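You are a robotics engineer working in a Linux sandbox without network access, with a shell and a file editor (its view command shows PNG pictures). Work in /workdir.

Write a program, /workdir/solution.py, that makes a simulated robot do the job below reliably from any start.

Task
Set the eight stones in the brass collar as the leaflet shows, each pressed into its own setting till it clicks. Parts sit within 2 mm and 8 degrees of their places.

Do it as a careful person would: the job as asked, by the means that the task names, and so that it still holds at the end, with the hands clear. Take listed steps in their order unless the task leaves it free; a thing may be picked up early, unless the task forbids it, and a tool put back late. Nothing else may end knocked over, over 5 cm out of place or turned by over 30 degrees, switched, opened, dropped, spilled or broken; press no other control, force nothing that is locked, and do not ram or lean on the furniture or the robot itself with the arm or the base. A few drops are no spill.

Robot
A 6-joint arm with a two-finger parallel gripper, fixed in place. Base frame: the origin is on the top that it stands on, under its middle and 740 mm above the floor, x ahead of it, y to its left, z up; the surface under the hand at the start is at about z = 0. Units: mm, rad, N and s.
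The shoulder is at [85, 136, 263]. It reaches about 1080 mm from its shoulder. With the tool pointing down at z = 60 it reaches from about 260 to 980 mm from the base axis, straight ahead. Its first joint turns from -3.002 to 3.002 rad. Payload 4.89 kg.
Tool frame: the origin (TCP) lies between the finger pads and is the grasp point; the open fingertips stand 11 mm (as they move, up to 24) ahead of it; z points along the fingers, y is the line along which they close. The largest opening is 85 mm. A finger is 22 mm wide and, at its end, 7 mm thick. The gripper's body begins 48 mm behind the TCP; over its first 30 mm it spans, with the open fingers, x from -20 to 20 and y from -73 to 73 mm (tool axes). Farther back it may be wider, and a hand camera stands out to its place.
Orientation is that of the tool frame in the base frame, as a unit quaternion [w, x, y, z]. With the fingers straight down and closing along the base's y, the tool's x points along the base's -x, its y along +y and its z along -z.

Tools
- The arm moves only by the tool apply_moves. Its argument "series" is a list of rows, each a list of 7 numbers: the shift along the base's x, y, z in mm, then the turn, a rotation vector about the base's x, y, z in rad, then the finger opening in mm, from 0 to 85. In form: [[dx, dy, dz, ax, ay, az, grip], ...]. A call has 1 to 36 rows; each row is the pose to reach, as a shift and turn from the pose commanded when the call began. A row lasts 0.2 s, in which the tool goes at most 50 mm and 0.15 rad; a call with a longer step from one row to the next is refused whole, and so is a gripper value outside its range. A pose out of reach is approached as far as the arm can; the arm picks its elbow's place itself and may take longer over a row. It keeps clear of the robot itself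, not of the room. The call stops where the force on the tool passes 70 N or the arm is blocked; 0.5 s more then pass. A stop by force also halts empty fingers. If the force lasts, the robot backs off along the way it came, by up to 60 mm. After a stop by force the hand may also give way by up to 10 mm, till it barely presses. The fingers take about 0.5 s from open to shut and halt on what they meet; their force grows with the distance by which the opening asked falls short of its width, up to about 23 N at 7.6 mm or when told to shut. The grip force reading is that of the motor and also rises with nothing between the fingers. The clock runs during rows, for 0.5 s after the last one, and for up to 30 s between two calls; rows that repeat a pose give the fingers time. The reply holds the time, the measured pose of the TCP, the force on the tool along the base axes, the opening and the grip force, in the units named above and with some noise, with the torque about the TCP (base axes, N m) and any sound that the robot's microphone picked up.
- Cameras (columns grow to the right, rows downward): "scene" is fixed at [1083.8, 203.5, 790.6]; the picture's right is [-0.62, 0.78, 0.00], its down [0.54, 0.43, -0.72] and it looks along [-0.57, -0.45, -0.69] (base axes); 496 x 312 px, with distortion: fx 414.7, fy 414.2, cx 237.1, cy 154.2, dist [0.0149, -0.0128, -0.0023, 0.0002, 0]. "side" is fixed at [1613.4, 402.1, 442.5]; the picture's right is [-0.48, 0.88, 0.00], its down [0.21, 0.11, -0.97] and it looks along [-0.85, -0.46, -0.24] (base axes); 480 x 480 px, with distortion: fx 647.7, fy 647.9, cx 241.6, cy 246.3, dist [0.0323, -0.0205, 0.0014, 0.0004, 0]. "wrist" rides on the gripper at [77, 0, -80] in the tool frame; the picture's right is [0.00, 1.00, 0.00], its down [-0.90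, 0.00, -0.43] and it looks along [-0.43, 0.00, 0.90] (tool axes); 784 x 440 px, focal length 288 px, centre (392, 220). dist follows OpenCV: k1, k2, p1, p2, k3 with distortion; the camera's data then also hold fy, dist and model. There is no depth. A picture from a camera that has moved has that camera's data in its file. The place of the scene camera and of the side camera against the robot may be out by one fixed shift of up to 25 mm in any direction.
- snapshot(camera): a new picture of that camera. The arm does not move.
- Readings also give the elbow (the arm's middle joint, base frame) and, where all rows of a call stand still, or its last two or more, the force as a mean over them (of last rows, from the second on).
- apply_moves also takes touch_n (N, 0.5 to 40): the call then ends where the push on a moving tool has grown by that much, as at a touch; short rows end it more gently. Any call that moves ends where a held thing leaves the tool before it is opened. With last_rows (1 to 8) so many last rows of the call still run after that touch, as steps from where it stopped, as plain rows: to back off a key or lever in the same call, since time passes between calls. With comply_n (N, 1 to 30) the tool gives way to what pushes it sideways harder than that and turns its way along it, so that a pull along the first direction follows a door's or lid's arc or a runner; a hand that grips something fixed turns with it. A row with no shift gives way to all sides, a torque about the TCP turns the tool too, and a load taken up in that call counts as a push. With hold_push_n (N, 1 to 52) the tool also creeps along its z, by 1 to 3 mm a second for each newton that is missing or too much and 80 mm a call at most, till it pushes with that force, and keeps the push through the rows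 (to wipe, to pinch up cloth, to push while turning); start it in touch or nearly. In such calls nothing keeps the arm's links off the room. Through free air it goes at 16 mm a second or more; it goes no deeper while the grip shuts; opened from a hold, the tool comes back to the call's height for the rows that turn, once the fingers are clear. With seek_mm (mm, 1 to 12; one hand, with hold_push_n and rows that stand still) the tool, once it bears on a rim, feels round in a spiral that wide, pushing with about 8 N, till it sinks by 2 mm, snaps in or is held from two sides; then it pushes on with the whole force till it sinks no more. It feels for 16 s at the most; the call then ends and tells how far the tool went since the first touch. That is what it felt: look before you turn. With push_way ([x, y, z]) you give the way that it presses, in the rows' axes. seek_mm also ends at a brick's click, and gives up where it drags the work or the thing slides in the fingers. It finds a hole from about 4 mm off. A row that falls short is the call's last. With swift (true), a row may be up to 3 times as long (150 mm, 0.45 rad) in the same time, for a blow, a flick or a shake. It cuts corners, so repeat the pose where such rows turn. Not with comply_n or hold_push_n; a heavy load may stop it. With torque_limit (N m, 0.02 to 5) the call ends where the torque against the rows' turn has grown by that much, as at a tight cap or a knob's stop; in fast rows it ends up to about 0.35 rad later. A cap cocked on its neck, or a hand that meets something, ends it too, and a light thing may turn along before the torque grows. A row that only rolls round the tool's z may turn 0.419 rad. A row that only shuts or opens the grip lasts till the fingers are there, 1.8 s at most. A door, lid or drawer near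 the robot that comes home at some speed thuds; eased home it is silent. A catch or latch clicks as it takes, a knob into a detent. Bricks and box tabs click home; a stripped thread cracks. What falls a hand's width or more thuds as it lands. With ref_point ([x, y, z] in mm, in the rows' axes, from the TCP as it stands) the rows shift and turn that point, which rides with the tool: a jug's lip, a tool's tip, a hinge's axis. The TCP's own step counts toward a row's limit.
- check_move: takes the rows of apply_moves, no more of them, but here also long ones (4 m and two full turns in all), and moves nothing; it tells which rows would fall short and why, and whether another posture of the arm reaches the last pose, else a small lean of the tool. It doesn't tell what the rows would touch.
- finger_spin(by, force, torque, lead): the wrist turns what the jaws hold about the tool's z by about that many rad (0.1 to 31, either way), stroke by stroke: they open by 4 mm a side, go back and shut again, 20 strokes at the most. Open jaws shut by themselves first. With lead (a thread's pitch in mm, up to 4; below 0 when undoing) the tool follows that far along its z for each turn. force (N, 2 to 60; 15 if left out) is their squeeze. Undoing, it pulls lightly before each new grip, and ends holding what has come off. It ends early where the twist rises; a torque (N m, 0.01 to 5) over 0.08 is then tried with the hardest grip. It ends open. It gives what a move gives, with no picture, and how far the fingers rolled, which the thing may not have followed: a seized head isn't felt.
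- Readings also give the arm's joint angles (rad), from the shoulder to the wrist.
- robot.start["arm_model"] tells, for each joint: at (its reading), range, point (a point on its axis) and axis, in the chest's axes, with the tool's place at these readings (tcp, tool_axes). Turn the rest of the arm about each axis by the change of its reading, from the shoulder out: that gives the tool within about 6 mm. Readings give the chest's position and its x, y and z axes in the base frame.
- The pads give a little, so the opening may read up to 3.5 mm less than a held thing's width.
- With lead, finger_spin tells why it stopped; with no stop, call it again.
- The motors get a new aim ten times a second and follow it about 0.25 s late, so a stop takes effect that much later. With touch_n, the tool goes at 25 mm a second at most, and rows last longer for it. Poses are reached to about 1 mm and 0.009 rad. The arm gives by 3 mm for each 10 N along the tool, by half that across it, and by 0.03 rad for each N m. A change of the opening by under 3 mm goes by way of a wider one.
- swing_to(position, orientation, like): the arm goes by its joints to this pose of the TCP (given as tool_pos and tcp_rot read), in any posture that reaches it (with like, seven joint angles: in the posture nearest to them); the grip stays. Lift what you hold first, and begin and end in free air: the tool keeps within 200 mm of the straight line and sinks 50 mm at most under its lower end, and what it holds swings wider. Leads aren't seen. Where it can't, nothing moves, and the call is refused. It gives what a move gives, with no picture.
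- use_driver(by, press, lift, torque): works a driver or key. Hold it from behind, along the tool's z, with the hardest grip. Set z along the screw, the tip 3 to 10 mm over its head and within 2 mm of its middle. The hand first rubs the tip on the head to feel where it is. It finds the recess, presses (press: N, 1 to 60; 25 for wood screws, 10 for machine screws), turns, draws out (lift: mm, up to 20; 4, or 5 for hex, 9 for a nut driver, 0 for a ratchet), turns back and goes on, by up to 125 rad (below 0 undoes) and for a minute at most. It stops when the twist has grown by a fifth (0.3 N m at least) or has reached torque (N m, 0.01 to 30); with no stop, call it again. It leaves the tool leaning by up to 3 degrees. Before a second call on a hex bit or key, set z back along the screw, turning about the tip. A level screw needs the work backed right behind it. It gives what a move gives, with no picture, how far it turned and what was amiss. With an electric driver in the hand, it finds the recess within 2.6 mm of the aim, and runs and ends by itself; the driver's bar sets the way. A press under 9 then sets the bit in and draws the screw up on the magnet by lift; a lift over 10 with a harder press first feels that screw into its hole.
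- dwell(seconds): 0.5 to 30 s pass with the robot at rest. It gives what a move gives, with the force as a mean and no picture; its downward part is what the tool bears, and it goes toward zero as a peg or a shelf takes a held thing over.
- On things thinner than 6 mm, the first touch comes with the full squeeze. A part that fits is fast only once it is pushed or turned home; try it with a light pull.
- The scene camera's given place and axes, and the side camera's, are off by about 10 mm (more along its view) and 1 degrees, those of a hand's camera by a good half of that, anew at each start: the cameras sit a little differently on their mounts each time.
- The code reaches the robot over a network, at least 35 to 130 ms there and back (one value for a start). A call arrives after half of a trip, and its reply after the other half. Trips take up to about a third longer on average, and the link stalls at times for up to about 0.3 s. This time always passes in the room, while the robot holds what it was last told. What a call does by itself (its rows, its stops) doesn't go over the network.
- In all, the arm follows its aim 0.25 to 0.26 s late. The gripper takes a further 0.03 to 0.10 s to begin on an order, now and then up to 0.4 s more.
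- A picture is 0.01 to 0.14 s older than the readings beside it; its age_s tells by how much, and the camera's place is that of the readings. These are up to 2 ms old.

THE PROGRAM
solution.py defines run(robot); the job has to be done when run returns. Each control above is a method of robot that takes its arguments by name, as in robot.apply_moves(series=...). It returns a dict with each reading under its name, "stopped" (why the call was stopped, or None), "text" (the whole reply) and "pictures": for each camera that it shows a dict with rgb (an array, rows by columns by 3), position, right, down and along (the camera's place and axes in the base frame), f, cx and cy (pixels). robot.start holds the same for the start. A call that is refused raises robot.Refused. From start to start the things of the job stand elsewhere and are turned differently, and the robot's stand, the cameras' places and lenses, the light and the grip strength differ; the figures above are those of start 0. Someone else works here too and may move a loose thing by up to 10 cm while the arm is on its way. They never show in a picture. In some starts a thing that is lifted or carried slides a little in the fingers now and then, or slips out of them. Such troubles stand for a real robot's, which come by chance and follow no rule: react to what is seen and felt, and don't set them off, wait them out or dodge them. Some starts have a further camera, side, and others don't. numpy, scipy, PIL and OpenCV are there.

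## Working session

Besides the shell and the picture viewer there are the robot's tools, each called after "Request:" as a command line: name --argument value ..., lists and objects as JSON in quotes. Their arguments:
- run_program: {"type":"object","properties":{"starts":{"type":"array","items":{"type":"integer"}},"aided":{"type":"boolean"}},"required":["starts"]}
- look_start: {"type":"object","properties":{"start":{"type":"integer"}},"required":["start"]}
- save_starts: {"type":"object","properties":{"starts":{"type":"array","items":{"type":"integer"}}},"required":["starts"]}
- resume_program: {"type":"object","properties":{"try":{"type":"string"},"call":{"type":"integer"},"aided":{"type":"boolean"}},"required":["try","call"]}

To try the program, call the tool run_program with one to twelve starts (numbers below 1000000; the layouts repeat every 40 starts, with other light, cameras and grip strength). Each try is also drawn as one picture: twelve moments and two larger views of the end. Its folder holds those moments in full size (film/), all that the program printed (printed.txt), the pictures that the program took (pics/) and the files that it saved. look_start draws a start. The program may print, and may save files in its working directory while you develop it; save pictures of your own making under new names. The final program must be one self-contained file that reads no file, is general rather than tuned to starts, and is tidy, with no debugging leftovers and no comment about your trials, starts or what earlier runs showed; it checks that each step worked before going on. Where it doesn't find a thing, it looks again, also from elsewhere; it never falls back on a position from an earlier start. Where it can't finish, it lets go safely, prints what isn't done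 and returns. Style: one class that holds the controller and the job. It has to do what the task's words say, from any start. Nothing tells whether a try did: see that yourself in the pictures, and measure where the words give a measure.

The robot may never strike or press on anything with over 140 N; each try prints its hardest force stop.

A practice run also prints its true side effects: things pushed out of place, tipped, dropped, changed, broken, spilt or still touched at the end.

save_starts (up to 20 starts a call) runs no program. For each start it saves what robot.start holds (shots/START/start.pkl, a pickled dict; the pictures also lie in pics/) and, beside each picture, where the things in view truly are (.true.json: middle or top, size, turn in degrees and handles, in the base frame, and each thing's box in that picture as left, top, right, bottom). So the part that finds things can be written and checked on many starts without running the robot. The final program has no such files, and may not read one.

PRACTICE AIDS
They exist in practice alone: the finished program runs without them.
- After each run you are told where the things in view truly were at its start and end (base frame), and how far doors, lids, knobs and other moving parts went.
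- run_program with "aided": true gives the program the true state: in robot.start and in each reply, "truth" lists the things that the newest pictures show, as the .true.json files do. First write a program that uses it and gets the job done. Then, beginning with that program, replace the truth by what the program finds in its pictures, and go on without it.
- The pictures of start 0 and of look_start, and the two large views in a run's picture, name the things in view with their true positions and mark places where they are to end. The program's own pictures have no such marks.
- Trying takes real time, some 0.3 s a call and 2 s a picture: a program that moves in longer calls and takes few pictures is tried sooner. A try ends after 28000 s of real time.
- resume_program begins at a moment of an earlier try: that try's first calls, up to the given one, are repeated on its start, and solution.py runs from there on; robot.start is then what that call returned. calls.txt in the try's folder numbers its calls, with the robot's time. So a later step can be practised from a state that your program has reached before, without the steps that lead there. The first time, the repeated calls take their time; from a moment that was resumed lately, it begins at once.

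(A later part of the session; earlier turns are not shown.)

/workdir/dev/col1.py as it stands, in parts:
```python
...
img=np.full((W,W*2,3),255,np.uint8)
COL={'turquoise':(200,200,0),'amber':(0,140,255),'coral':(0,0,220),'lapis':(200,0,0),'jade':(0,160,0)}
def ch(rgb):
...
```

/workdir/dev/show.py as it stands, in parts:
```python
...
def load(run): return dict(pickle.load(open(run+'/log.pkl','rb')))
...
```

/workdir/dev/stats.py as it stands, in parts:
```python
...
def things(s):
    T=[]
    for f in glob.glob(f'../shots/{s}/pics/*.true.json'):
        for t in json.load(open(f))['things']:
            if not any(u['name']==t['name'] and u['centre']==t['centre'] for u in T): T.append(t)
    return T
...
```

```bash
mkdir -p /workdir/src; cd /workdir/src; cat > a_model.py <<'EOF'
"""Sets the eight stones in the brass collar, in the order of the leaflet.

Lengths are in mm, angles in rad and forces in N. A pose is a 4 x 4 matrix. The board's frame has
its origin on the table under the board's middle, with y toward the pendant.
"""
from itertools import product
from types import SimpleNamespace

import cv2
import numpy as np
from numpy.linalg import inv, norm
from scipy import ndimage
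from scipy.spatial.transform import Rotation


# ---------------------------------------------------------------------------------- geometry

def frame(position=(0, 0, 0), turn=(0, 0, 0)):
    pose = np.eye(4)
    pose[:3, :3] = cv2.Rodrigues(np.array(turn, float))[0]
    pose[:3, 3] = position
    return pose


def level(x, y, z, yaw):
    return frame((x, y, z), (0, 0, yaw))


def spun(yaw):
    return level(0, 0, 0, yaw)


def raised(pose, by):
    return frame((0, 0, by)) @ pose


def apply(pose, points):
    points = np.asarray(points, float)
    return points @ pose[:3, :points.shape[-1]].T + pose[:3, 3]


def turn_between(start, end):
    return Rotation.from_matrix(end[:3, :3] @ start[:3, :3].T).as_rotvec()


def gap_between(one, other):
    """Distance of two poses, seen from above."""
    return norm(one[:2, 3] - other[:2, 3])


def yaw_of(pose):
    return np.arctan2(pose[1, 0], pose[0, 0])


def tilt_of(pose):
    return np.arccos(np.clip(pose[2, 2], -1, 1))


def unit(vectors):
    return vectors / np.maximum(norm(vectors, axis=-1, keepdims=True), 1e-9)


def ellipse(a, b, taper=0.0):
    t = np.arange(48) * np.pi / 24
    return np.c_[a * np.cos(t) * (1 - taper * np.sin(t)), b * np.sin(t)]


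def grid(span, step):
    """Points of a square raster about the origin; rows run along y."""
    line = np.arange(-span, span + step / 2, step)
    return np.dstack(np.meshgrid(line, line))


def look_up(raster, step, points):
    """Values of a square raster about the origin; its border holds for all beyond it."""
    last = len(raster) - 1
    index = np.rint(points[..., :2] / step + last / 2).astype(int).clip(0, last)
    return raster[index[..., 1], index[..., 0]]


def disc(radius):
    return (norm(grid(int(radius), 1), axis=2) <= radius + 0.2).astype(np.uint8)


def box_distance(points, low, high):
    return norm(np.maximum(np.maximum(np.subtract(low, points), points - high), 0), axis=-1)


def robust_fit(residual, x, sigma, rounds=5):
    """Fits x to pixel residuals that hold outliers, with a normal prior about zero."""
    sigma = np.asarray(sigma, float)
    steps = np.diag(np.minimum(sigma, 1) * 1e-3)
    for _ in range(rounds):
        r = residual(x)
        if not len(r):
            break
        slopes = np.stack([(residual(x + h) - r) / h.sum() for h in steps], 1)
        scale = max(0.3, 1.5 * np.median(np.abs(r)))
        weighted = slopes.T / (4 * (scale ** 2 + r ** 2))
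        x = x - np.linalg.solve(weighted @ slopes + np.diag(sigma ** -2), weighted @ r + x / sigma ** 2)
    return x


# ---------------------------------------------------------------------------------- the things

ORDER = ("turquoise", "amber", "coral", "coral", "lapis", "lapis", "jade", "jade")
FELT_Z, SEAT_Z, NECK_Z, BEZEL_Z, WALL_Z, TRAY_RIM_Z = 14.0, 16.4, 18.7, 20.2, 21.0, 9.3
STONE_HEIGHT = 13.1
NECK_CENTRE, NECK_RADIUS = (0, -42.65), 62.7
BOARD_HALF = (104.8, 124.0)
LEAFLET_HALF, LEAFLET_HEIGHT, LEAFLET_LEAN = 210.0, 265.0, 0.47
PEGBOARD_Y, PEGBOARD_Z, PACKS_Y, PACKS_Z = -405.0, 440.0, -295.0, 95.0

# Rings of a stone as (scale of its outline, height).
DOME = [(1, 0.6), (1, 9.0)] + [(np.cos(t), 9 + 4.3 * np.sin(t)) for t in np.radians([20, 40, 55, 70, 82])]
CROWN = [(1, 0.6), (1, 8.6), (0.6, 13.0)]


def stone_model(outline, rings, places, symmetry, grip):
    """A stone's own axes are the collar's when it is set; grip is a direction across its flats."""
    solid = np.vstack([np.c_[outline * scale, np.full(len(outline), z)] for scale, z in rings])
    return SimpleNamespace(outline=outline, solid=solid, places=places, symmetry=symmetry, grip=grip)


STONES = {
    "turquoise": stone_model(ellipse(14.8, 19.83), DOME, [(0, 46.4)], 2, 0),
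    "amber": stone_model(ellipse(10.42, 13.8, 0.31), DOME, [(0, 89.35)], 1, 0),
    "coral": stone_model(ellipse(13.63, 13.63)[::8], CROWN, [(37.24, 33.84), (-37.24, 33.84)], 6, np.pi / 2),
    "lapis": stone_model(np.vstack([apply(spun(k * np.pi / 2), [(12.58, -1.24), (12.58, 1.24)])[:, :2]
                                    for k in range(4)]), CROWN, [(64.0, 10.25), (-64.0, 10.25)], 4, np.pi / 4),
    "jade": stone_model(ellipse(8.82, 8.82), DOME, [(75.3, -18.8), (-75.3, -18.8)], 24, 0),
}

# The outer edge of the collar's right half, from the pendant's tip on.
COLLAR_EDGE = np.array([
    (0, 108.8), (2.2, 108.5), (5.0, 107.3), (7.4, 105.6), (8.5, 104.5), (12.8, 98.5), (13.6, 97.2), (15.5, 91.5),
    (16.2, 88.6), (16.3, 84.1), (14.7, 78.3), (12.1, 74.7), (9.8, 72.7), (9.2, 71.3), (9.4, 69.7), (10.2, 68.4),
    (13.6, 65.5), (17.1, 60.6), (17.8, 59.3), (20.1, 52.2), (20.5, 49.1), (21.3, 47.8), (22.8, 47.2), (24.4, 47.4),
    (27.7, 50.4), (29.1, 51.0), (44.1, 51.1), (46.9, 50.3), (49.0, 48.3), (54.2, 40.9), (56.2, 35.3), (56.3, 33.8),
    (55.7, 29.3), (56.6, 28.0), (58.1, 27.3), (64.0, 28.5), (67.0, 28.1), (68.3, 27.5), (75.6, 22.2), (81.7, 13.7),
    (82.5, 10.8), (82.0, 7.9), (80.7, 5.3), (76.4, -0.8), (76.2, -2.5), (77.1, -3.9), (82.7, -6.3), (86.1, -9.2),
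    (88.5, -13.0), (89.6, -17.3), (89.7, -20.3), (87.9, -25.9), (86.1, -28.3), (82.5, -31.1)])


def collar_outline():
    """Points along the outer and inner edges of the collar's plate, and their outward normals."""
    length = np.r_[0, np.cumsum(norm(np.diff(COLLAR_EDGE, axis=0), axis=1))]
    marks = np.arange(0.75, length[-1], 1.5)
    before, outer, after = (np.stack([np.interp(marks + d, length, c) for c in COLLAR_EDGE.T], 1)
                            for d in (-0.5, 0, 0.5))
    arc = np.arange(0.012, 1.3, 0.024)
    radial = np.c_[np.sin(arc), np.cos(arc)]
    points = np.vstack([outer, NECK_CENTRE + NECK_RADIUS * radial])
    normals = np.vstack([unit(after - before)[:, ::-1] * (-1, 1), -radial])
    return np.vstack([points, points * (-1, 1)]), np.vstack([normals, normals * (-1, 1)])


def board_raster():
    """The board from above: height, and the brightness and yellowness by which it is recognised."""
    x, y = np.moveaxis(grid(170, BOARD_STEP), 2, 0)
    x = np.abs(x)
    neck = np.hypot(x, y - NECK_CENTRE[1])

    def inside(polygon, grow=0.0):
        corners = np.rint((polygon + 170) / BOARD_STEP).astype(np.int32)
        mask = cv2.fillPoly(np.zeros(x.shape, np.uint8), [corners], 1)
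        return cv2.dilate(mask | mask[:, ::-1], disc(grow / BOARD_STEP)) > 0

    raster = np.zeros(x.shape + (3,), np.float32)
    raster[:] = 0, 1, 0.4
    raster[(x < 127) & (np.abs(y + 1.5) < 12.5)] = 3.5, 1, 0.1
    raster[np.hypot(x - 118, y + 2) < 6] = 7.5, 1, 0.1
    raster[(x < BOARD_HALF[0]) & (np.abs(y) < BOARD_HALF[1])] = WALL_Z, 0.15, 0.25
    raster[(x < BOARD_HALF[0] - 9.7) & (np.abs(y) < BOARD_HALF[1] - 10)] = FELT_Z, 0, 0
    raster[inside(np.vstack([COLLAR_EDGE, (70, -35), (0, -35)]))] = SEAT_Z, 0.85, 0.75
    raster[((neck < 69) & (y < -33)) | (np.hypot(x - 19.2, y - 88) < 3.2)] = NECK_Z, 0.6, 0.5
    raster[neck < NECK_RADIUS] = NECK_Z, 0.3, 0.3
    for stone in STONES.values():
        raster[inside(stone.outline + stone.places[0], 3)] = BEZEL_Z, 0.85, 0.75
    return raster


BOARD_STEP = 0.5
BOARD = board_raster()
OUTLINE, OUTLINE_NORMALS = collar_outline()


# ---------------------------------------------------------------------------------- the robot

SHOULDER = np.array([60.0, 0, 263])
UPPER_ARM, FOREARM, ARM_OFFSET, WRIST_LINK, TOOL_LENGTH = 425.0, 392.0, 134.0, 100.0, 242.0
JOINT_LOW = np.array([-2.9, -1.6, 0.15, -1.1, 0.4, -3.0])
JOINT_HIGH = np.array([2.9, 1.9, 2.8, 4.7, 2.74, 3.0])
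STAND = (-220, -210, 0), (160, 210, 102)
TOOL_DOWN = frame(turn=(0, np.pi, 0))
CAMERA = frame((77, 0, -80), (0, -np.radians(25.5), 0)) @ spun(np.pi / 2)
HAND_SPHERES = np.array([(0, 45, -25, 17), (0, -45, -25, 17), (0, 53, -62, 22), (0, -53, -62, 22), (0, 0, -62, 24),
                         (0, 0, -105, 42), (0, 0, -150, 45), (0, 0, -195, 42), (0, 0, -250, 50), (80, 0, -90, 30)])


def tool_pose(position, yaw, lean=0.0):
    """Fingers down, then leaned about the line along which they close."""
    return level(*position, yaw) @ TOOL_DOWN @ frame(turn=(0, lean, 0))


def posture(tool):
    """Joint angles and spheres (x, y, z, radius) round the arm, or None if it cannot take the pose."""
    wrist = tool[:3, 3] - TOOL_LENGTH * tool[:3, 2] - SHOULDER
    reach = np.hypot(*wrist[:2])
    if reach <= ARM_OFFSET:
        return None
    pan = np.arctan2(wrist[1], wrist[0]) - np.arcsin(ARM_OFFSET / reach)
    ahead, left = np.array([np.cos(pan), np.sin(pan), 0]), np.array([-np.sin(pan), np.cos(pan), 0])
    link = unit(np.cross(tool[:3, 2], left))
    end = wrist - WRIST_LINK * link - ARM_OFFSET * left
    cosine = (end @ end - UPPER_ARM ** 2 - FOREARM ** 2) / (2 * UPPER_ARM * FOREARM)
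    if abs(cosine) >= 1:
        return None
    bend = np.arccos(cosine)
    lift = np.arctan2(end @ ahead, end[2]) - np.arctan2(FOREARM * np.sin(bend), UPPER_ARM + FOREARM * cosine)
    joints = np.array([pan, lift, bend, lift + bend + np.arctan2(link[2], link @ ahead),
                       np.arccos(tool[:3, 2] @ left), np.arctan2(left @ tool[:3, 0], left @ tool[:3, 1])])
    if (joints < JOINT_LOW).any() or (joints > JOINT_HIGH).any():
        return None
    elbow = UPPER_ARM * (np.sin(lift) * ahead + (0, 0, np.cos(lift)))
    centres = np.vstack([end + np.outer((-15, 60, 150), left), np.linspace(end, elbow, 7)[1:],
                         np.linspace(elbow, elbow / 2, 3) + ARM_OFFSET * left]) + SHOULDER
    return joints, np.c_[centres, [48] * 8 + [65] * 4]


def tip_ahead(opening):
    """How far the fingertips stand ahead of the TCP."""
    return np.sqrt(57.5 ** 2 - (opening / 2 - 5.5) ** 2) - 33


def finger_hulls(opening):
    """Corners of the convex parts of the hand that its camera sees, in the tool frame."""
    tip, half = tip_ahead(opening), opening / 2
    parts = ([(11, half, half + 7, tip), (11, half, half + 7, tip - 38)],
             [(8, half + 6, half + 10, tip - 9), (14, half, half + 14, tip - 38)],
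             [(14, half - 1, half + 34, tip - 39), (20, min(half, 8), 78, -62), (38, 0, 70, -85)])
    return [np.array([(x, side * y, z) for wide, inner, outer, z in part for x in (wide, -wide) for y in (inner, outer)])
            for side in (1, -1) for part in parts]


def finger_points(shut, opening):
    """Points on the underside of the room that the fingers sweep between two openings."""
    tip, outer = tip_ahead(shut), opening / 2 + 7
    across = np.linspace(shut / 2 + 1, outer, 7)
    points = [(x, y, tip) for x in np.linspace(-11, 11, 12) for y in across]
    points += [(x, y, tip - up) for x in (-11, 11) for y in across[::2] for up in (3, 6, 10, 15, 22, 30)]
    points += [(x, outer + 2 + up / 8, tip - up) for x in np.linspace(-9, 9, 7) for up in (8, 14, 22)]
    return np.vstack([points, np.multiply(points, (1, -1, 1))])


def path_between(start, end, arc=False, pace=40.0):
    """Poses from start to end, straight or round the base; the wrist turns the way its joint allows."""
    def split(pose):
        axis = np.cross((0, 0, -1), pose[:3, 2])
        tilt = unit(axis) * np.arctan2(norm(axis), -pose[2, 2])
        x, y, z = pose[:3, 3] - SHOULDER
        place = (np.hypot(x, y), np.arctan2(y, x), z) if arc else (x, y, z)
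        return np.r_[place, tilt, yaw_of(frame(turn=-tilt) @ pose @ TOOL_DOWN)]

    def join(values):
        a, b, z = values[:3]
        place = (a * np.cos(b), a * np.sin(b), z) if arc else (a, b, z)
        return frame(SHOULDER + place, values[3:6]) @ spun(values[6]) @ TOOL_DOWN

    first, last = split(start), split(end)
    arms = posture(start), posture(end)
    wanted = 0.0
    if all(arms):
        change = arms[1][0] - arms[0][0]
        wanted = change[0] - change[5]
    last[6] += 2 * np.pi * np.round((wanted - last[6] + first[6]) / (2 * np.pi))
    probes = np.array([join(values)[:3, 3] for values in np.linspace(first, last, 9)])
    length = 8 * norm(np.diff(probes, axis=0), axis=1).max()
    count = int(max(length / pace, (norm(last[3:6] - first[3:6]) + abs(last[6] - first[6])) / 0.135)) + 1
    return [join(values) for values in np.linspace(first, last, count + 1)[1:]]


EOF
cat > b_vision.py <<'EOF'
# ---------------------------------------------------------------------------------- pictures

# Tints as (log red / green, log blue / green).
TINTS = {
    "turquoise": [(-0.75, -0.03)], "amber": [(0.46, -0.72), (0.56, -1.15)], "coral": [(0.9, -0.13)],
    "lapis": [(-0.15, 0.55)], "jade": [(-0.42, -0.5)],
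    "other": [(0.15, -0.38), (0.26, -0.5), (0.15, -0.68), (0.26, -1.0), (0.33, -1.35), (0.38, -0.28), (0, 0),
              (-0.25, 0.12)],
}


def make_view(picture, mount=None, opening=None):
    """A pinhole view. With a mount, the error of the hand camera's given pose, it is a view from the hand."""
    rgb = np.ascontiguousarray(picture["rgb"])
    lens = np.array([[picture["f"], 0, picture["cx"]], [0, picture.get("fy", picture["f"]), picture["cy"]], [0, 0, 1]])
    if np.any(picture.get("dist", 0)):
        rgb = cv2.undistort(rgb, lens, np.array(picture["dist"], float))
    axes = np.array([picture["right"], picture["down"], picture["along"]], float).T
    given = frame(picture["position"], Rotation.from_matrix(axes).as_rotvec())
    rgb = rgb.astype(np.float32)
    logs = np.log(cv2.GaussianBlur(rgb, (0, 0), 0.7) + 8)
    view = SimpleNamespace(rgb=rgb, lens=lens, given=given, camera=given, tool=None, cues=None,
                           tint=logs[..., ::2] - logs[..., 1:2], light=np.log(rgb[..., 0] + rgb[..., 1] + 30),
                           hand=np.zeros(rgb.shape[:2], bool))
    if mount is not None:
        view.tool, view.camera = given @ inv(CAMERA), given @ mount
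        view.hand = cover(view, [apply(view.tool, part) for part in finger_hulls(opening)], 2)
    return view


def project(view, points, camera=None):
    seen = apply(inv(view.camera if camera is None else camera), points)
    return seen[..., :2] / np.maximum(seen[..., 2:], 1) * np.diag(view.lens)[:2] + view.lens[:2, 2]


def onto_plane(view, pixel, z):
    ray = view.camera[:3, :3] @ inv(view.lens) @ np.r_[pixel, 1]
    return view.camera[:3, 3] + ray * (z - view.camera[2, 3]) / min(ray[2], -1e-3)


def cover(view, solids, grow=0):
    """The pixels that these convex solids hide."""
    mask = np.zeros(view.rgb.shape[:2], np.uint8)
    for solid in solids:
        pixels = np.rint(project(view, solid).clip(-2e4, 2e4)).astype(np.int32)
        cv2.fillConvexPoly(mask, cv2.convexHull(pixels), 1)
    return cv2.dilate(mask, disc(grow)) > 0


def sample(image, pixels, kind=cv2.INTER_LINEAR):
    pixels = pixels.astype(np.float32)
    return cv2.remap(image, pixels[..., 0], pixels[..., 1], kind, borderMode=cv2.BORDER_REPLICATE)


def in_sight(hidden, pixels):
    index = np.rint(pixels).astype(int)
    inner = index.clip(3, np.array(hidden.shape[::-1]) - 4)
    return (index == inner).all(-1) & ~hidden[inner[..., 1], inner[..., 0]]


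def colour_cue(view, kind):
    """Above zero where a pixel's tint is nearer to that of this kind than to any other."""
    if view.cues is None:
        red, blue = cv2.split(view.tint)
        far = {name: np.min([np.hypot(red - r, blue - b) for r, b in tints], 0) for name, tints in TINTS.items()}
        view.cues = {name: np.min([far[other] for other in far if other != name], 0) - far[name] for name in STONES}
    return view.cues[kind]


def find_edges(view, pixels, normals, cue, reach):
    """Along each normal, where the cue falls most steeply, refined on the picture itself, and how steeply."""
    offsets = np.arange(-reach - 2, reach + 2.1, 0.25)
    lines = pixels[:, None] + normals[:, None] * offsets[:, None]

    def peak(score):
        best = score[:, 1:-1].argmax(1) + 1
        a, b, c = (score[np.arange(len(best)), best + k] for k in (-1, 0, 1))
        return offsets[best] + 0.25 * np.clip(0.5 * (a - c) / np.minimum(a - 2 * b + c, -1e-9), -1, 1), b

    fall = -4 * ndimage.gaussian_filter1d(sample(cue, lines, cv2.INTER_CUBIC), 3, axis=1, order=1)
    rough, strength = peak(fall * (np.abs(offsets) <= reach))
    linear = sample(view.rgb, lines, cv2.INTER_CUBIC).clip(0) ** 1.8
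    change = norm(ndimage.gaussian_filter1d(linear, 2, axis=1, order=1), axis=2)
    near = offsets - rough[:, None]
    fine, _ = peak(change * np.exp(-near ** 2 / 8) * (np.abs(near) < 2))
    return pixels + normals * fine[:, None], strength * (np.abs(rough) < reach - 0.2)


def misfit(view, points, edges, normals, camera=None):
    return ((project(view, points, camera) - edges) * normals).sum(1)


def silhouette(view, solid):
    """Weights on the solid's corners that give points along its outline in a view, and outward normals."""
    pixels = project(view, solid)
    ring = cv2.convexHull(pixels.astype(np.float32), returnPoints=False)[:, 0]
    ring = np.r_[ring, ring[0]]
    sides = np.diff(pixels[ring], axis=0)
    length = np.r_[0, np.cumsum(norm(sides, axis=1))]
    side, part = np.divmod(np.interp(np.linspace(0, length[-1], 90, endpoint=False), length, range(len(ring))), 1)
    side, corners = side.astype(int), np.eye(len(solid))
    weights = corners[ring[side]] * (1 - part[:, None]) + corners[ring[side + 1]] * part[:, None]
    return weights, unit(sides[side])[:, ::-1] * (1, -1)


def fit_stone(kind, views, pose, sigma, reaches=(5, 2.5, 2), axes=np.eye(4)):
    """Fits a stone to its outlines; sigma bounds its shift and turn along the given axes.

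    Returns its pose and, for the worst view, the share of its visible outline that lies on an edge.
    """
    solid = STONES[kind].solid
    pivot = axes.copy()
    pivot[:3, 3] = apply(pose, (0, 0, STONE_HEIGHT / 2))
    local = inv(pivot) @ pose

    def placed(x):
        return pivot @ frame(x[:3], x[3:]) @ local

    def residuals(x):
        return [misfit(view, apply(placed(x), points), edges, normals) for view, points, edges, normals in found]

    x = np.zeros(6)
    for reach in reaches:
        found, visible = [], []
        for view in views:
            weights, normals = silhouette(view, apply(placed(x), solid))
            points = weights @ solid
            pixels = project(view, apply(placed(x), points))
            edges, strength = find_edges(view, pixels, normals, colour_cue(view, kind), reach)
            free = in_sight(view.hand, pixels)
            use = free & (strength > 0.03)
            found.append((view, points[use], edges[use], normals[use]))
            visible.append(max(free.sum(), 25))
        x = robust_fit(lambda x: np.concatenate(residuals(x)), x, sigma)
    return placed(x), min((np.abs(r) < 0.7).sum() / count for r, count in zip(residuals(x), visible))


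def collar_edges(view, collar, reach, hidden):
    """Points of the collar's outline, where they are seen, and the outline's normals there."""
    pixels = project(view, apply(collar, OUTLINE))
    along = project(view, apply(collar, OUTLINE + 0.1 * OUTLINE_NORMALS[:, ::-1] * (-1, 1))) - pixels
    normals = unit(along)[:, ::-1] * (-1, 1)
    edges, strength = find_edges(view, pixels, normals, view.light, reach)
    use = in_sight(hidden, pixels) & (strength > 0.08)
    return OUTLINE[use], edges[use], normals[use]


def match_board(view, centre, span, yaws, step):
    """The likeliest pose of the board within a square of the table, and its score from 0 to 1."""
    spots = grid(span + 150, step) + centre
    pixels = project(view, apply(frame((0, 0, SEAT_Z)), spots))
    seen = in_sight(view.hand, pixels)
    top = sample(np.dstack([view.light, -view.tint[..., 1]]), pixels)
    top[~seen] = np.median(top[seen], axis=0) if seen.any() else 0
    square = grid(150, step)
    half = len(square) // 2
    usable = cv2.blur(seen.astype(np.float32), (half, half))[half:, half:] > 0.6
    best = 0.0, np.eye(4)
    for yaw in yaws:
        template = np.ascontiguousarray(look_up(BOARD, BOARD_STEP, apply(spun(-yaw), square))[..., 1:])
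        score = cv2.matchTemplate(top, cv2.GaussianBlur(template, (0, 0), 0.8), cv2.TM_CCOEFF_NORMED)
        score *= usable[:len(score), :len(score)]
        row, column = np.unravel_index(score.argmax(), score.shape)
        if score[row, column] > best[0]:
            best = score[row, column], level(*(spots[row, column] - square[0, 0]), 0, yaw)
    return best


def leaflet_card(half=LEAFLET_HALF):
    """Corners of the leaflet's card; its frame lies in the middle of its foot and it faces +y."""
    return np.array([(x, -z * np.tan(LEAFLET_LEAN), z) for x in (-half, half) for z in (0, LEAFLET_HEIGHT)])


def match_leaflet(views, board):
    """The pose at which the card's foot and sides best part white paper from wood, and that contrast."""
    slope = np.array([0, -np.tan(LEAFLET_LEAN), 1])
    foot = np.outer(np.linspace(-195, 195, 20), (1, 0, 0))
    sides = np.array([(x, 0, 0) + z * slope for x in (-LEAFLET_HALF, LEAFLET_HALF) for z in (12, 25, 40, 60, 80)])
    inward = np.sign(sides[:, :1]) * (-8, 0, 0)
    pairs = np.array([np.vstack([foot + 9 * slope, sides + inward]), np.vstack([foot + (0, 8, 0), sides - inward])])
    papers = [cv2.GaussianBlur(np.exp(-(norm(view.tint - (0.04, -0.1), axis=2) / 0.2) ** 2)
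                               * (view.light > np.percentile(view.light, 60) - 0.45), (0, 0), 1) for view in views]
    shifts = np.array(list(product(np.arange(-200, 201, 8.0), np.arange(-330, -109, 4.0), [0])))
    best = 0.0, None
    for yaw in np.radians(np.arange(-24, 25, 1.5)):
        points = apply(board, apply(spun(yaw), pairs)[:, None] + shifts[:, None])
        total, count = 0, 0
        for view, paper in zip(views, papers):
            pixels = project(view, points)
            seen = in_sight(view.hand, pixels).all(0)
            total = total + seen * (sample(paper, pixels[0]) - sample(paper, pixels[1]))
            count = count + seen
        score = (total / np.maximum(count, 1)).mean(1)
        if score.max() > best[0]:
            best = score.max(), board @ level(*shifts[score.argmax()], yaw)
    return best


def colour_patches(view, kind, hidden):
    """Patches that have the tint and about the size of such a stone, as (place, mask, trust)."""
    cue = colour_cue(view, kind)
    mask = cv2.morphologyEx(((cue > 0) & ~hidden).astype(np.uint8), cv2.MORPH_OPEN, np.ones((2, 2), np.uint8))
    mask = cv2.morphologyEx(mask, cv2.MORPH_CLOSE, disc(2))
    count, labels, stats, centres = cv2.connectedComponentsWithStats(mask)
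    patches = []
    for k in np.flatnonzero(stats[1:count, cv2.CC_STAT_AREA] >= 12) + 1:
        place = onto_plane(view, centres[k], STONE_HEIGHT / 2 + 1)
        outline = project(view, STONES[kind].solid + place - (0, 0, STONE_HEIGHT / 2))
        size = stats[k, cv2.CC_STAT_AREA] / max(cv2.contourArea(cv2.convexHull(outline.astype(np.float32))), 1)
        if 0.25 < size < 3:
            patch = labels == k
            patches.append((place, patch, cue[patch].mean() * min(size, 1 / size)))
    return patches


EOF
cat > t_off.py <<'EOF'
import sys,pickle,json,time
sys.path.insert(0,'../dev')
exec(open('a_model.py').read()+open('b_vision.py').read())
from stats import things
np.set_printoptions(suppress=True,linewidth=200,precision=2)
print(CAMERA.round(3))
for s in range(40):
    d=pickle.load(open(f'../shots/{s}/start.pkl','rb')); T=things(s)
    c=[t for t in T if 'collar' in t['name']]
    o=f'{s} '
    for cam in ('scene','side'):
        t0=time.time(); v=make_view(d['pictures'][cam]); sc,b=match_board(v,(0,0),800,np.radians(np.arange(0,360,5)),5)
        o+=f'{cam} {sc:.2f} {b[:2,3]} {np.degrees(yaw_of(b)):.0f} {time.time()-t0:.1f}s | '
    if c: o+=f"true {c[0]['centre'][:2]} {(c[0]['yaw']+360)%360-180}"
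    v=make_view(d['pictures']['wrist'],np.eye(4),85); o+=f" bias {v.tool[:3,3]-d['tool_pos']} q {posture(v.tool)[0]-np.delete(d['joint angles'],2)}"
    print(o)
EOF
python t_off.py
```

```text
[[  0.    -0.9   -0.43  77.  ]
 [  1.     0.     0.     0.  ]
 [  0.    -0.43   0.9  -80.  ]
 [  0.     0.     0.     1.  ]]
0 scene 0.62 [ 445. -305.] -5 1.3s | side 0.52 [-160.  -40.] -25 1.2s | true [450.0, -302.0] 0.0 bias [0.1  0.61 0.2 ] q [ 0. -0. -0. -0.  0.  0.]
1 scene 0.70 [ 115. -490.] -90 1.2s | side 0.50 [-30. -15.] -150 1.2s |  bias [ 0.16 -0.36  0.46] q [-0.  0. -0.  0.  0.  0.]
2 scene 0.76 [550. 120.] 45 1.2s | side 0.54 [550. 120.] 45 1.2s |  bias [0.23 0.06 0.03] q [-0.  0. -0.  0. -0.  0.]
3 scene 0.68 [ 435. -285.] 0 1.1s | side 0.50 [-160. -250.] -155 1.2s | true [450.0, -302.0] 0.0 bias [-0.59 -0.2   0.12] q [-0.  0.  0. -0.  0.  0.]
4 scene 0.62 [  90. -510.] -90 1.2s | side 0.52 [-370.  635.] 35 1.2s | true [98.0, -500.0] -90.0 bias [0.23 0.06 0.03] q [ 0.  0. -0. -0.  0.  0.]
5 scene 0.64 [ 155. -555.] -45 1.2s | side 0.47 [-75.  35.] -115 1.1s | true [175.0, -532.0] -45.0 bias [ 0.22 -0.34  0.32] q [ 0.  0. -0. -0. -0.  0.]
6 scene 0.68 [ 365. -290.] -45 1.2s | side 0.47 [ 410. -345.] -45 1.2s | true [387.0, -320.0] -45.0 bias [-0.07  0.3  -0.07] q [ 0.  0. -0. -0.  0.  0.]
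7 scene 0.56 [ 365. -330.] -45 1.2s | side 0.53 [ 380. -370.] 45 1.2s | true [387.0, -320.0] -45.0 bias [ 0.68 -0.13 -0.13] q [ 0.  0. -0.  0. -0. -0.]
8 scene 0.75 [ 395. -305.] -45 1.2s | side 0.47 [ 395. -325.] -45 1.1s | true [387.0, -320.0] -45.0 bias [-0.25 -0.1   0.25] q [ 0. -0.  0.  0. -0.  0.]
9 scene 0.67 [ 500. -230.] -5 1.1s | side 0.50 [-140.  -30.] -80 1.1s | true [500.0, -252.0] 0.0 bias [-0.14  0.24 -0.04] q [-0.  0. -0. -0.  0. -0.]
10 scene 0.69 [ 440. -250.] -45 1.2s | side 0.69 [ 455. -250.] -45 1.2s |  bias [-0.06 -0.13 -0.75] q [ 0.  0.  0.  0.  0. -0.]
11 scene 0.68 [ 465. -295.] 5 1.2s | side 0.50 [-105.  -60.] -70 1.1s | true [450.0, -302.0] 0.0 bias [-0.19  0.06 -0.09] q [-0. -0.  0.  0. -0.  0.]
12 scene 0.55 [  95. -510.] -85 1.2s | side 0.59 [  70. -535.] -90 1.1s |  bias [ 0.16 -0.1  -0.24] q [ 0.  0.  0. -0.  0.  0.]
13 scene 0.81 [ 480. -245.] 0 1.1s | side 0.51 [665. 260.] 90 1.1s | true [500.0, -252.0] 0.0 bias [-0.02  0.44  0.28] q [ 0. -0. -0. -0.  0.  0.]
14 scene 0.65 [ 165. -530.] -90 1.2s | side 0.55 [ 150. -525.] -85 1.2s | true [148.0, -500.0] -90.0 bias [0.06 0.11 0.16] q [-0. -0.  0.  0.  0.  0.]
15 scene 0.86 [ 425. -290.] -45 1.2s | side 0.51 [ 395. -265.] -45 1.1s | true [423.0, -284.0] -45.0 bias [-0.49  0.03  0.02] q [ 0. -0.  0.  0.  0.  0.]
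16 scene 0.83 [ 420. -235.] -45 1.1s | side 0.52 [ 445. -280.] -135 1.1s |  bias [ 0.36 -0.29  0.16] q [ 0. -0. -0.  0. -0. -0.]
17 scene 0.55 [ 440. -315.] 0 1.1s | side 0.52 [730. 230.] -135 1.1s |  bias [-0.07  0.52  0.23] q [ 0.  0.  0. -0. -0.  0.]
18 scene 0.65 [  55. -470.] -90 1.1s | side 0.51 [-45. 510.] 15 1.1s | true [98.0, -500.0] -90.0 bias [ 0.07 -0.63  0.07] q [-0.  0. -0. -0. -0.  0.]
19 scene 0.85 [ 445. -300.] 0 1.2s | side 0.50 [-130.  -70.] -70 1.2s |  bias [0.7  0.21 0.4 ] q [ 0. -0. -0. -0. -0.  0.]
20 scene 0.64 [ 415. -295.] 0 1.2s | side 0.51 [ 445. -295.] 5 1.1s | true [450.0, -302.0] 0.0 bias [-0.35  0.21  0.15] q [-0.  0. -0. -0.  0. -0.]
21 scene 0.72 [ 390. -275.] -45 1.3s | side 0.51 [-135.   80.] -155 1.3s | true [423.0, -284.0] -45.0 bias [ 0.26 -0.28 -0.04] q [ 0.  0. -0. -0.  0.  0.]
22 scene 0.81 [260. 505.] 95 1.1s | side 0.48 [  40. -125.] 60 1.2s | true [252.0, 500.0] 90.0 bias [0.49 0.37 0.19] q [ 0.  0. -0. -0. -0. -0.]
23 scene 0.76 [ 495. -255.] 5 1.1s | side 0.52 [785. 265.] 90 1.1s | true [500.0, -252.0] 0.0 bias [-0.07 -0.37  0.03] q [-0.  0. -0. -0.  0.  0.]
24 scene 0.88 [540.  95.] 45 1.2s | side 0.50 [-115.  -70.] 100 1.1s |  bias [-0.06 -0.69  0.24] q [-0. -0.  0. -0.  0.  0.]
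25 scene 0.66 [ 115. -500.] -85 1.1s | side 0.47 [  30. -395.] 35 1.1s | true [148.0, -500.0] -90.0 bias [-0.45  0.08 -0.15] q [-0.  0.  0.  0.  0. -0.]
26 scene 0.69 [ 450. -240.] -45 1.1s | side 0.57 [ 445. -280.] 45 1.3s | true [458.0, -249.0] -45.0 bias [ 0.4  -0.39  0.3 ] q [-0.  0. -0. -0. -0. -0.]
27 scene 0.71 [ 400. -325.] -45 1.1s | side 0.52 [-75.   0.] -155 1.1s | true [387.0, -320.0] -45.0 bias [ 0.25  0.47 -0.05] q [ 0.  0. -0. -0.  0.  0.]
28 scene 0.79 [ 125. -485.] -90 1.2s | side 0.53 [ -5. -20.] 35 1.2s |  bias [-0.02 -0.5   0.28] q [-0.  0. -0. -0.  0. -0.]
29 scene 0.74 [ 165. -495.] -90 1.1s | side 0.59 [ 160. -495.] -95 1.1s |  bias [-0.29  0.51  0.01] q [ 0. -0.  0.  0.  0.  0.]
30 scene 0.61 [ 435. -215.] -45 1.1s | side 0.64 [ 475. -265.] -45 1.1s | true [458.0, -249.0] -45.0 bias [-0.01 -0.14 -0.11] q [0. 0. 0. 0. 0. 0.]
31 scene 0.78 [ 510. -145.] 0 1.1s | side 0.51 [800. 360.] 90 1.1s | true [500.0, -152.0] 0.0 bias [0.22 0.67 0.32] q [ 0.  0. -0. -0.  0.  0.]
32 scene 0.77 [ 145. -535.] -90 1.1s | side 0.51 [-20.  75.] -150 1.1s |  bias [ 0.52  0.19 -0.08] q [ 0. -0.  0.  0.  0. -0.]
33 scene 0.60 [ 150. -415.] -95 1.1s | side 0.49 [ 160. -460.] -95 1.1s | true [148.0, -450.0] -90.0 bias [ 0.33 -0.08  0.13] q [ 0. -0.  0.  0. -0.  0.]
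34 scene 0.57 [ 440. -325.] 5 1.1s | side 0.78 [ 440. -310.] 0 1.1s | true [450.0, -302.0] 0.0 bias [ 0.25 -0.35  0.05] q [ 0.  0. -0. -0.  0.  0.]
35 scene 0.70 [ 445. -230.] -45 1.1s | side 0.60 [-530.  125.] -105 1.1s | true [458.0, -249.0] -45.0 bias [-0.11 -0.38 -0.1 ] q [ 0.  0. -0. -0.  0.  0.]
36 scene 0.72 [ 455. -300.] 0 1.1s | side 0.51 [-615. -355.] -70 1.1s | true [450.0, -302.0] 0.0 bias [ 0.37 -0.03 -0.03] q [ 0.  0. -0. -0.  0.  0.]
37 scene 0.70 [ 145. -485.] -90 1.2s | side 0.50 [ 215. -505.] 0 1.1s | true [147.0, -500.0] -90.0 bias [-0.19  0.43  0.41] q [-0. -0.  0.  0.  0. -0.]
38 scene 0.65 [ 340. -430.] 90 1.1s | side 0.60 [ 290. -430.] 85 1.1s |  bias [-0.26 -0.71  0.15] q [-0. -0.  0. -0.  0. -0.]
39 scene 0.73 [ 425. -295.] -5 1.1s | side 0.48 [ 440. -270.] 90 1.1s |  bias [-0.08  0.04 -0.18] q [0. 0. 0. 0. 0. 0.]
```

```bash
cd /workdir/src; cat > t_b.py <<'EOF'
import sys,pickle,json,time
sys.path.insert(0,'../dev')
exec(open('a_model.py').read()+open('b_vision.py').read())
np.set_printoptions(suppress=True,linewidth=200,precision=2)
B={}; ims=[]; F=[]
for s in range(40):
    d=pickle.load(open(f'../shots/{s}/start.pkl','rb'))
    v=make_view(d['pictures']['scene']); sc,b=match_board(v,(0,0),800,np.radians(np.arange(0,360,5)),5)
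    sc,b=match_board(v,b[:2,3],20,yaw_of(b)+np.radians(np.arange(-6,7,1)),2); B[s]=b
    g=grid(170,2); px=project(v,apply(raised(b,16.4),g)); im=sample(v.rgb,px); ims.append(im.astype(np.uint8)[:,:,::-1].copy()); cv2.putText(ims[-1],str(s),(2,14),0,.5,(0,0,255),2)
    F.append(sample(np.dstack([v.light,v.tint]),px)); print(s,apply(inv(b),(0,0,0)).round(),end='; ')
pickle.dump(B,open('boards.pkl','wb'))
cv2.imwrite('o.png',np.vstack([np.hstack(ims[i:i+8]) for i in range(0,40,8)]))
F=np.array(F); H=look_up(BOARD,BOARD_STEP,g); print()
for u in np.unique(H.reshape(-1,3),axis=0):
    m=(H==u).all(2); x=np.median(F[:,m],1); x[:,0]-=np.median(F[:,H[...,0]==0,0],1); print(u,m.sum(),x.mean(0),x.std(0))
EOF
python t_b.py
```

```text
0 [-450.  297.    0.]; 1 [-496. -108.    0.]; 2 [-474.  301.    0.]; 3 [-439.  283.    0.]; 4 [-516.  -83.    0.]; 5 [-493.  302.    0.]; 6 [-466.  -53.    0.]; 7 [-493.  -26.    0.]; 8 [-495.  -61.    0.]; 9 [-504.  221.    0.]; 10 [-494. -134.    0.]; 11 [-458.  305.    0.]; 12 [-512.  -88.    0.]; 13 [-484.  235.    0.]; 14 [-533. -158.    0.]; 15 [-506.  -93.    0.]; 16 [-462. -129.    0.]; 17 [-434.  321.    0.]; 18 [-473.  -67.    0.]; 19 [-445.  300.    0.]; 20 [-424.  284.    0.]; 21 [-469.  -83.    0.]; 22 [-498.  269.    0.]; 23 [-497.  253.    0.]; 24 [-443.  325.    0.]; 25 [-502. -108.    0.]; 26 [-486. -147.    0.]; 27 [-514.  -54.    0.]; 28 [-487. -117.    0.]; 29 [-492. -174.    0.]; 30 [-458. -154.    0.]; 31 [-512.  145.    0.]; 32 [-533. -136.    0.]; 33 [-410. -155.    0.]; 34 [-432.  331.    0.]; 35 [-477. -149.    0.]; 36 [-452.  308.    0.]; 37 [-487. -145.    0.]; 38 [436. 330.   0.]; 39 [-432.  286.    0.]; 
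[0.  1.  0.4] 16062 [ 0.    0.15 -0.33] [0.   0.02 0.04]
[3.5 1.  0.1] 214 [-0.26  0.12 -0.16] [0.18 0.04 0.07]
[7.5 1.  0.1] 50 [-0.07  0.08 -0.13] [0.18 0.05 0.08]
[14.  0.  0.] 4985 [-0.89  0.08 -0.07] [0.05 0.03 0.03]
[16.4   0.85  0.75] 862 [-0.01  0.13 -0.47] [0.15 0.04 0.08]
[18.7  0.3  0.3] 3087 [-0.46  0.19 -0.12] [0.09 0.04 0.04]
[18.7  0.6  0.5] 375 [-0.42  0.14 -0.27] [0.11 0.03 0.05]
[20.2   0.85  0.75] 1426 [ 0.09  0.12 -0.51] [0.19 0.05 0.1 ]
[21.    0.15  0.25] 2180 [-0.84  0.21 -0.16] [0.11 0.03 0.04]
```

View /workdir/src/o.png

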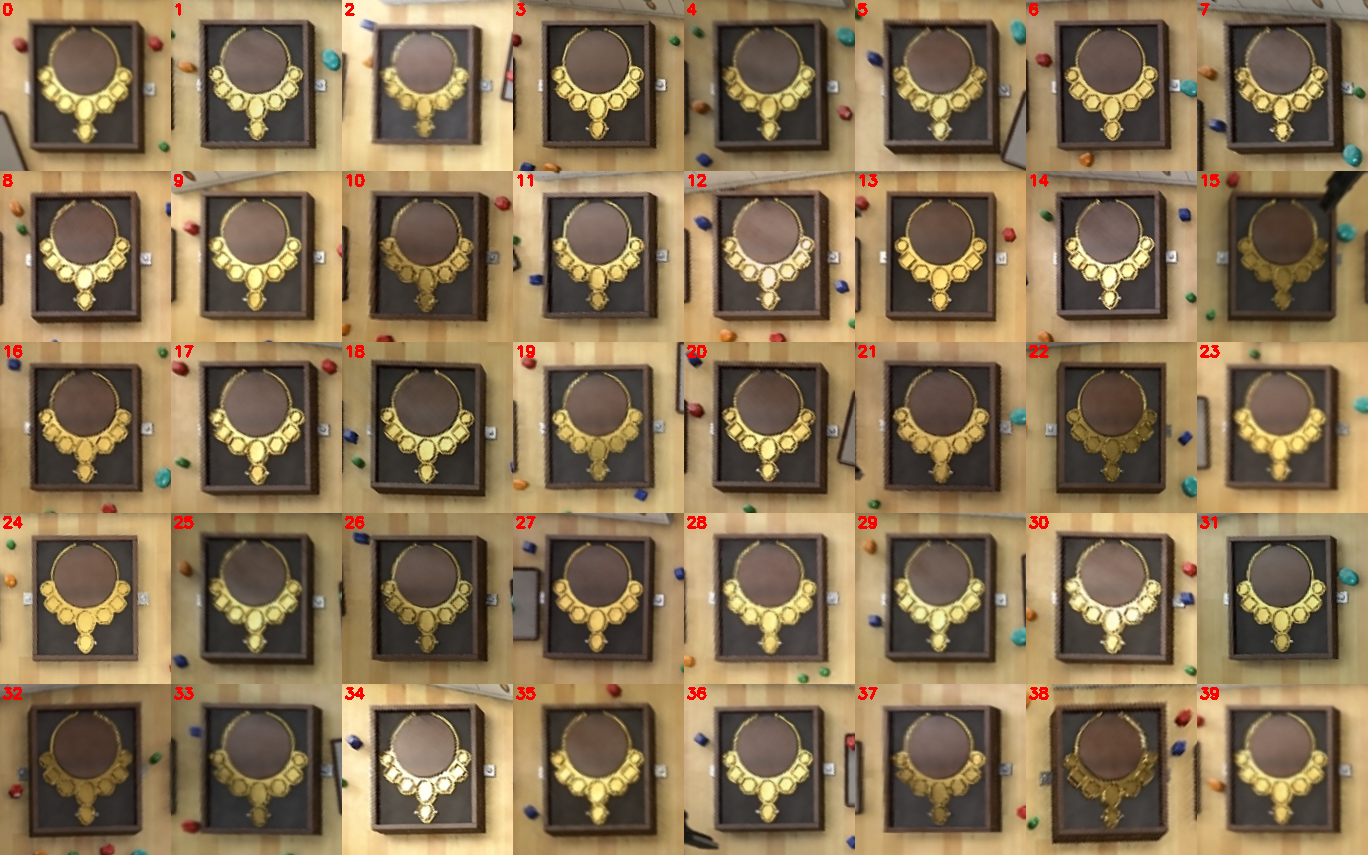

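```bash
cd /workdir/src; python - <<'EOF'
s=open('a_model.py').read()
s=s.replace("raster[:] = 0, 1, 0.4","raster[:] = 0, 1, 0.9").replace("= 3.5, 1, 0.1","= 3.5, 0.8, 0.4").replace("= 7.5, 1, 0.1","= 7.5, 0.8, 0.4").replace("WALL_Z, 0.15, 0.25","WALL_Z, 0.1, 0.4").replace("FELT_Z, 0, 0","FELT_Z, 0.1, 0.15").replace("SEAT_Z, 0.85, 0.75","SEAT_Z, 0.9, 1.5").replace("NECK_Z, 0.6, 0.5","NECK_Z, 0.6, 0.8").replace("NECK_Z, 0.3, 0.3","NECK_Z, 0.45, 0.3").replace("BEZEL_Z, 0.85, 0.75","BEZEL_Z, 0.9, 1.5")
open('a_model.py','w').write(s)
s=open('b_vision.py').read()
s=s.replace("np.dstack([view.light, -view.tint[..., 1]])","np.dstack([view.light, -2.5 * view.tint[..., 1]])")
s=s.replace("""    square = grid(150, step)
""","""    top = detail(top)
    square = grid(150, step)
""").replace("""    spots = grid(span + 150, step) + centre
""","""    def detail(image):
        return cv2.GaussianBlur(image, (0, 0), 0.8) - cv2.GaussianBlur(image, (0, 0), 30 / step)

    spots = grid(span + 150, step) + centre
""").replace("cv2.GaussianBlur(template, (0, 0), 0.8)","detail(template)")
open('b_vision.py','w').write(s)
EOF
cat > t_b.py <<'EOF'
import sys,pickle,json,time
sys.path.insert(0,'../dev')
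exec(open('a_model.py').read()+open('b_vision.py').read())
np.set_printoptions(suppress=True,linewidth=200,precision=2)
B=pickle.load(open('boards.pkl','rb'))
for s in range(40):
    d=pickle.load(open(f'../shots/{s}/start.pkl','rb')); o=f'{s}: '
    for cam in ('scene','side'):
        v=make_view(d['pictures'][cam]); sc,b=match_board(v,(0,0),800,np.radians(np.arange(0,360,6)),5)
        v.hand=cover(v,[apply(B[s],grid(150,300).reshape(-1,2))]); sc2,_=match_board(v,(0,0),800,np.radians(np.arange(0,360,12)),5)
        o+=f"{sc:.2f}/{sc2:.2f} {'ok' if gap_between(b,B[s])<70 and norm(turn_between(b,B[s]))<.2 else 'BAD'} "
    print(o,end='| ' if s%4<3 else '\n')
EOF
python t_b.py
```

```text
0: 0.64/0.33 ok 0.37/0.31 ok | 1: 0.71/0.34 ok 0.41/0.35 ok | 2: 0.77/0.37 ok 0.59/0.41 ok | 3: 0.75/0.33 ok 0.42/0.29 ok 
4: 0.67/0.38 ok 0.35/0.33 BAD | 5: 0.63/0.35 ok 0.43/0.36 BAD | 6: 0.73/0.34 ok 0.55/0.25 ok | 7: 0.60/0.38 ok 0.52/0.31 ok 
8: 0.71/0.36 ok 0.51/0.32 ok | 9: 0.71/0.34 ok 0.43/0.34 ok | 10: 0.70/0.37 ok 0.67/0.30 ok | 11: 0.71/0.37 ok 0.40/0.36 ok 
12: 0.52/0.37 ok 0.60/0.36 ok | 13: 0.84/0.32 ok 0.59/0.37 ok | 14: 0.69/0.38 ok 0.60/0.30 ok | 15: 0.79/0.32 ok 0.57/0.34 ok 
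16: 0.80/0.38 ok 0.55/0.36 ok | 17: 0.61/0.36 ok 0.36/0.31 ok | 18: 0.67/0.39 ok 0.47/0.36 ok | 19: 0.82/0.34 ok 0.45/0.35 ok 
20: 0.70/0.30 ok 0.64/0.32 ok | 21: 0.69/0.31 ok 0.50/0.34 ok | 22: 0.81/0.32 ok 0.54/0.33 ok | 23: 0.78/0.31 ok 0.56/0.32 ok 
24: 0.87/0.37 ok 0.60/0.34 ok | 25: 0.67/0.38 ok 0.48/0.28 ok | 26: 0.73/0.37 ok 0.56/0.33 ok | 27: 0.78/0.38 ok 0.49/0.29 ok 
28: 0.79/0.40 ok 0.52/0.40 ok | 29: 0.73/0.39 ok 0.66/0.32 ok | 30: 0.50/0.38 ok 0.62/0.32 ok | 31: 0.83/0.38 ok 0.58/0.30 ok 
32: 0.80/0.31 ok 0.39/0.34 BAD | 33: 0.65/0.38 ok 0.64/0.30 ok | 34: 0.49/0.29 ok 0.80/0.29 ok | 35: 0.64/0.38 ok 0.42/0.32 ok 
36: 0.76/0.34 ok 0.41/0.33 ok | 37: 0.75/0.37 ok 0.48/0.33 ok | 38: 0.65/0.34 ok 0.65/0.34 ok | 39: 0.74/0.31 ok 0.48/0.23 ok 
```

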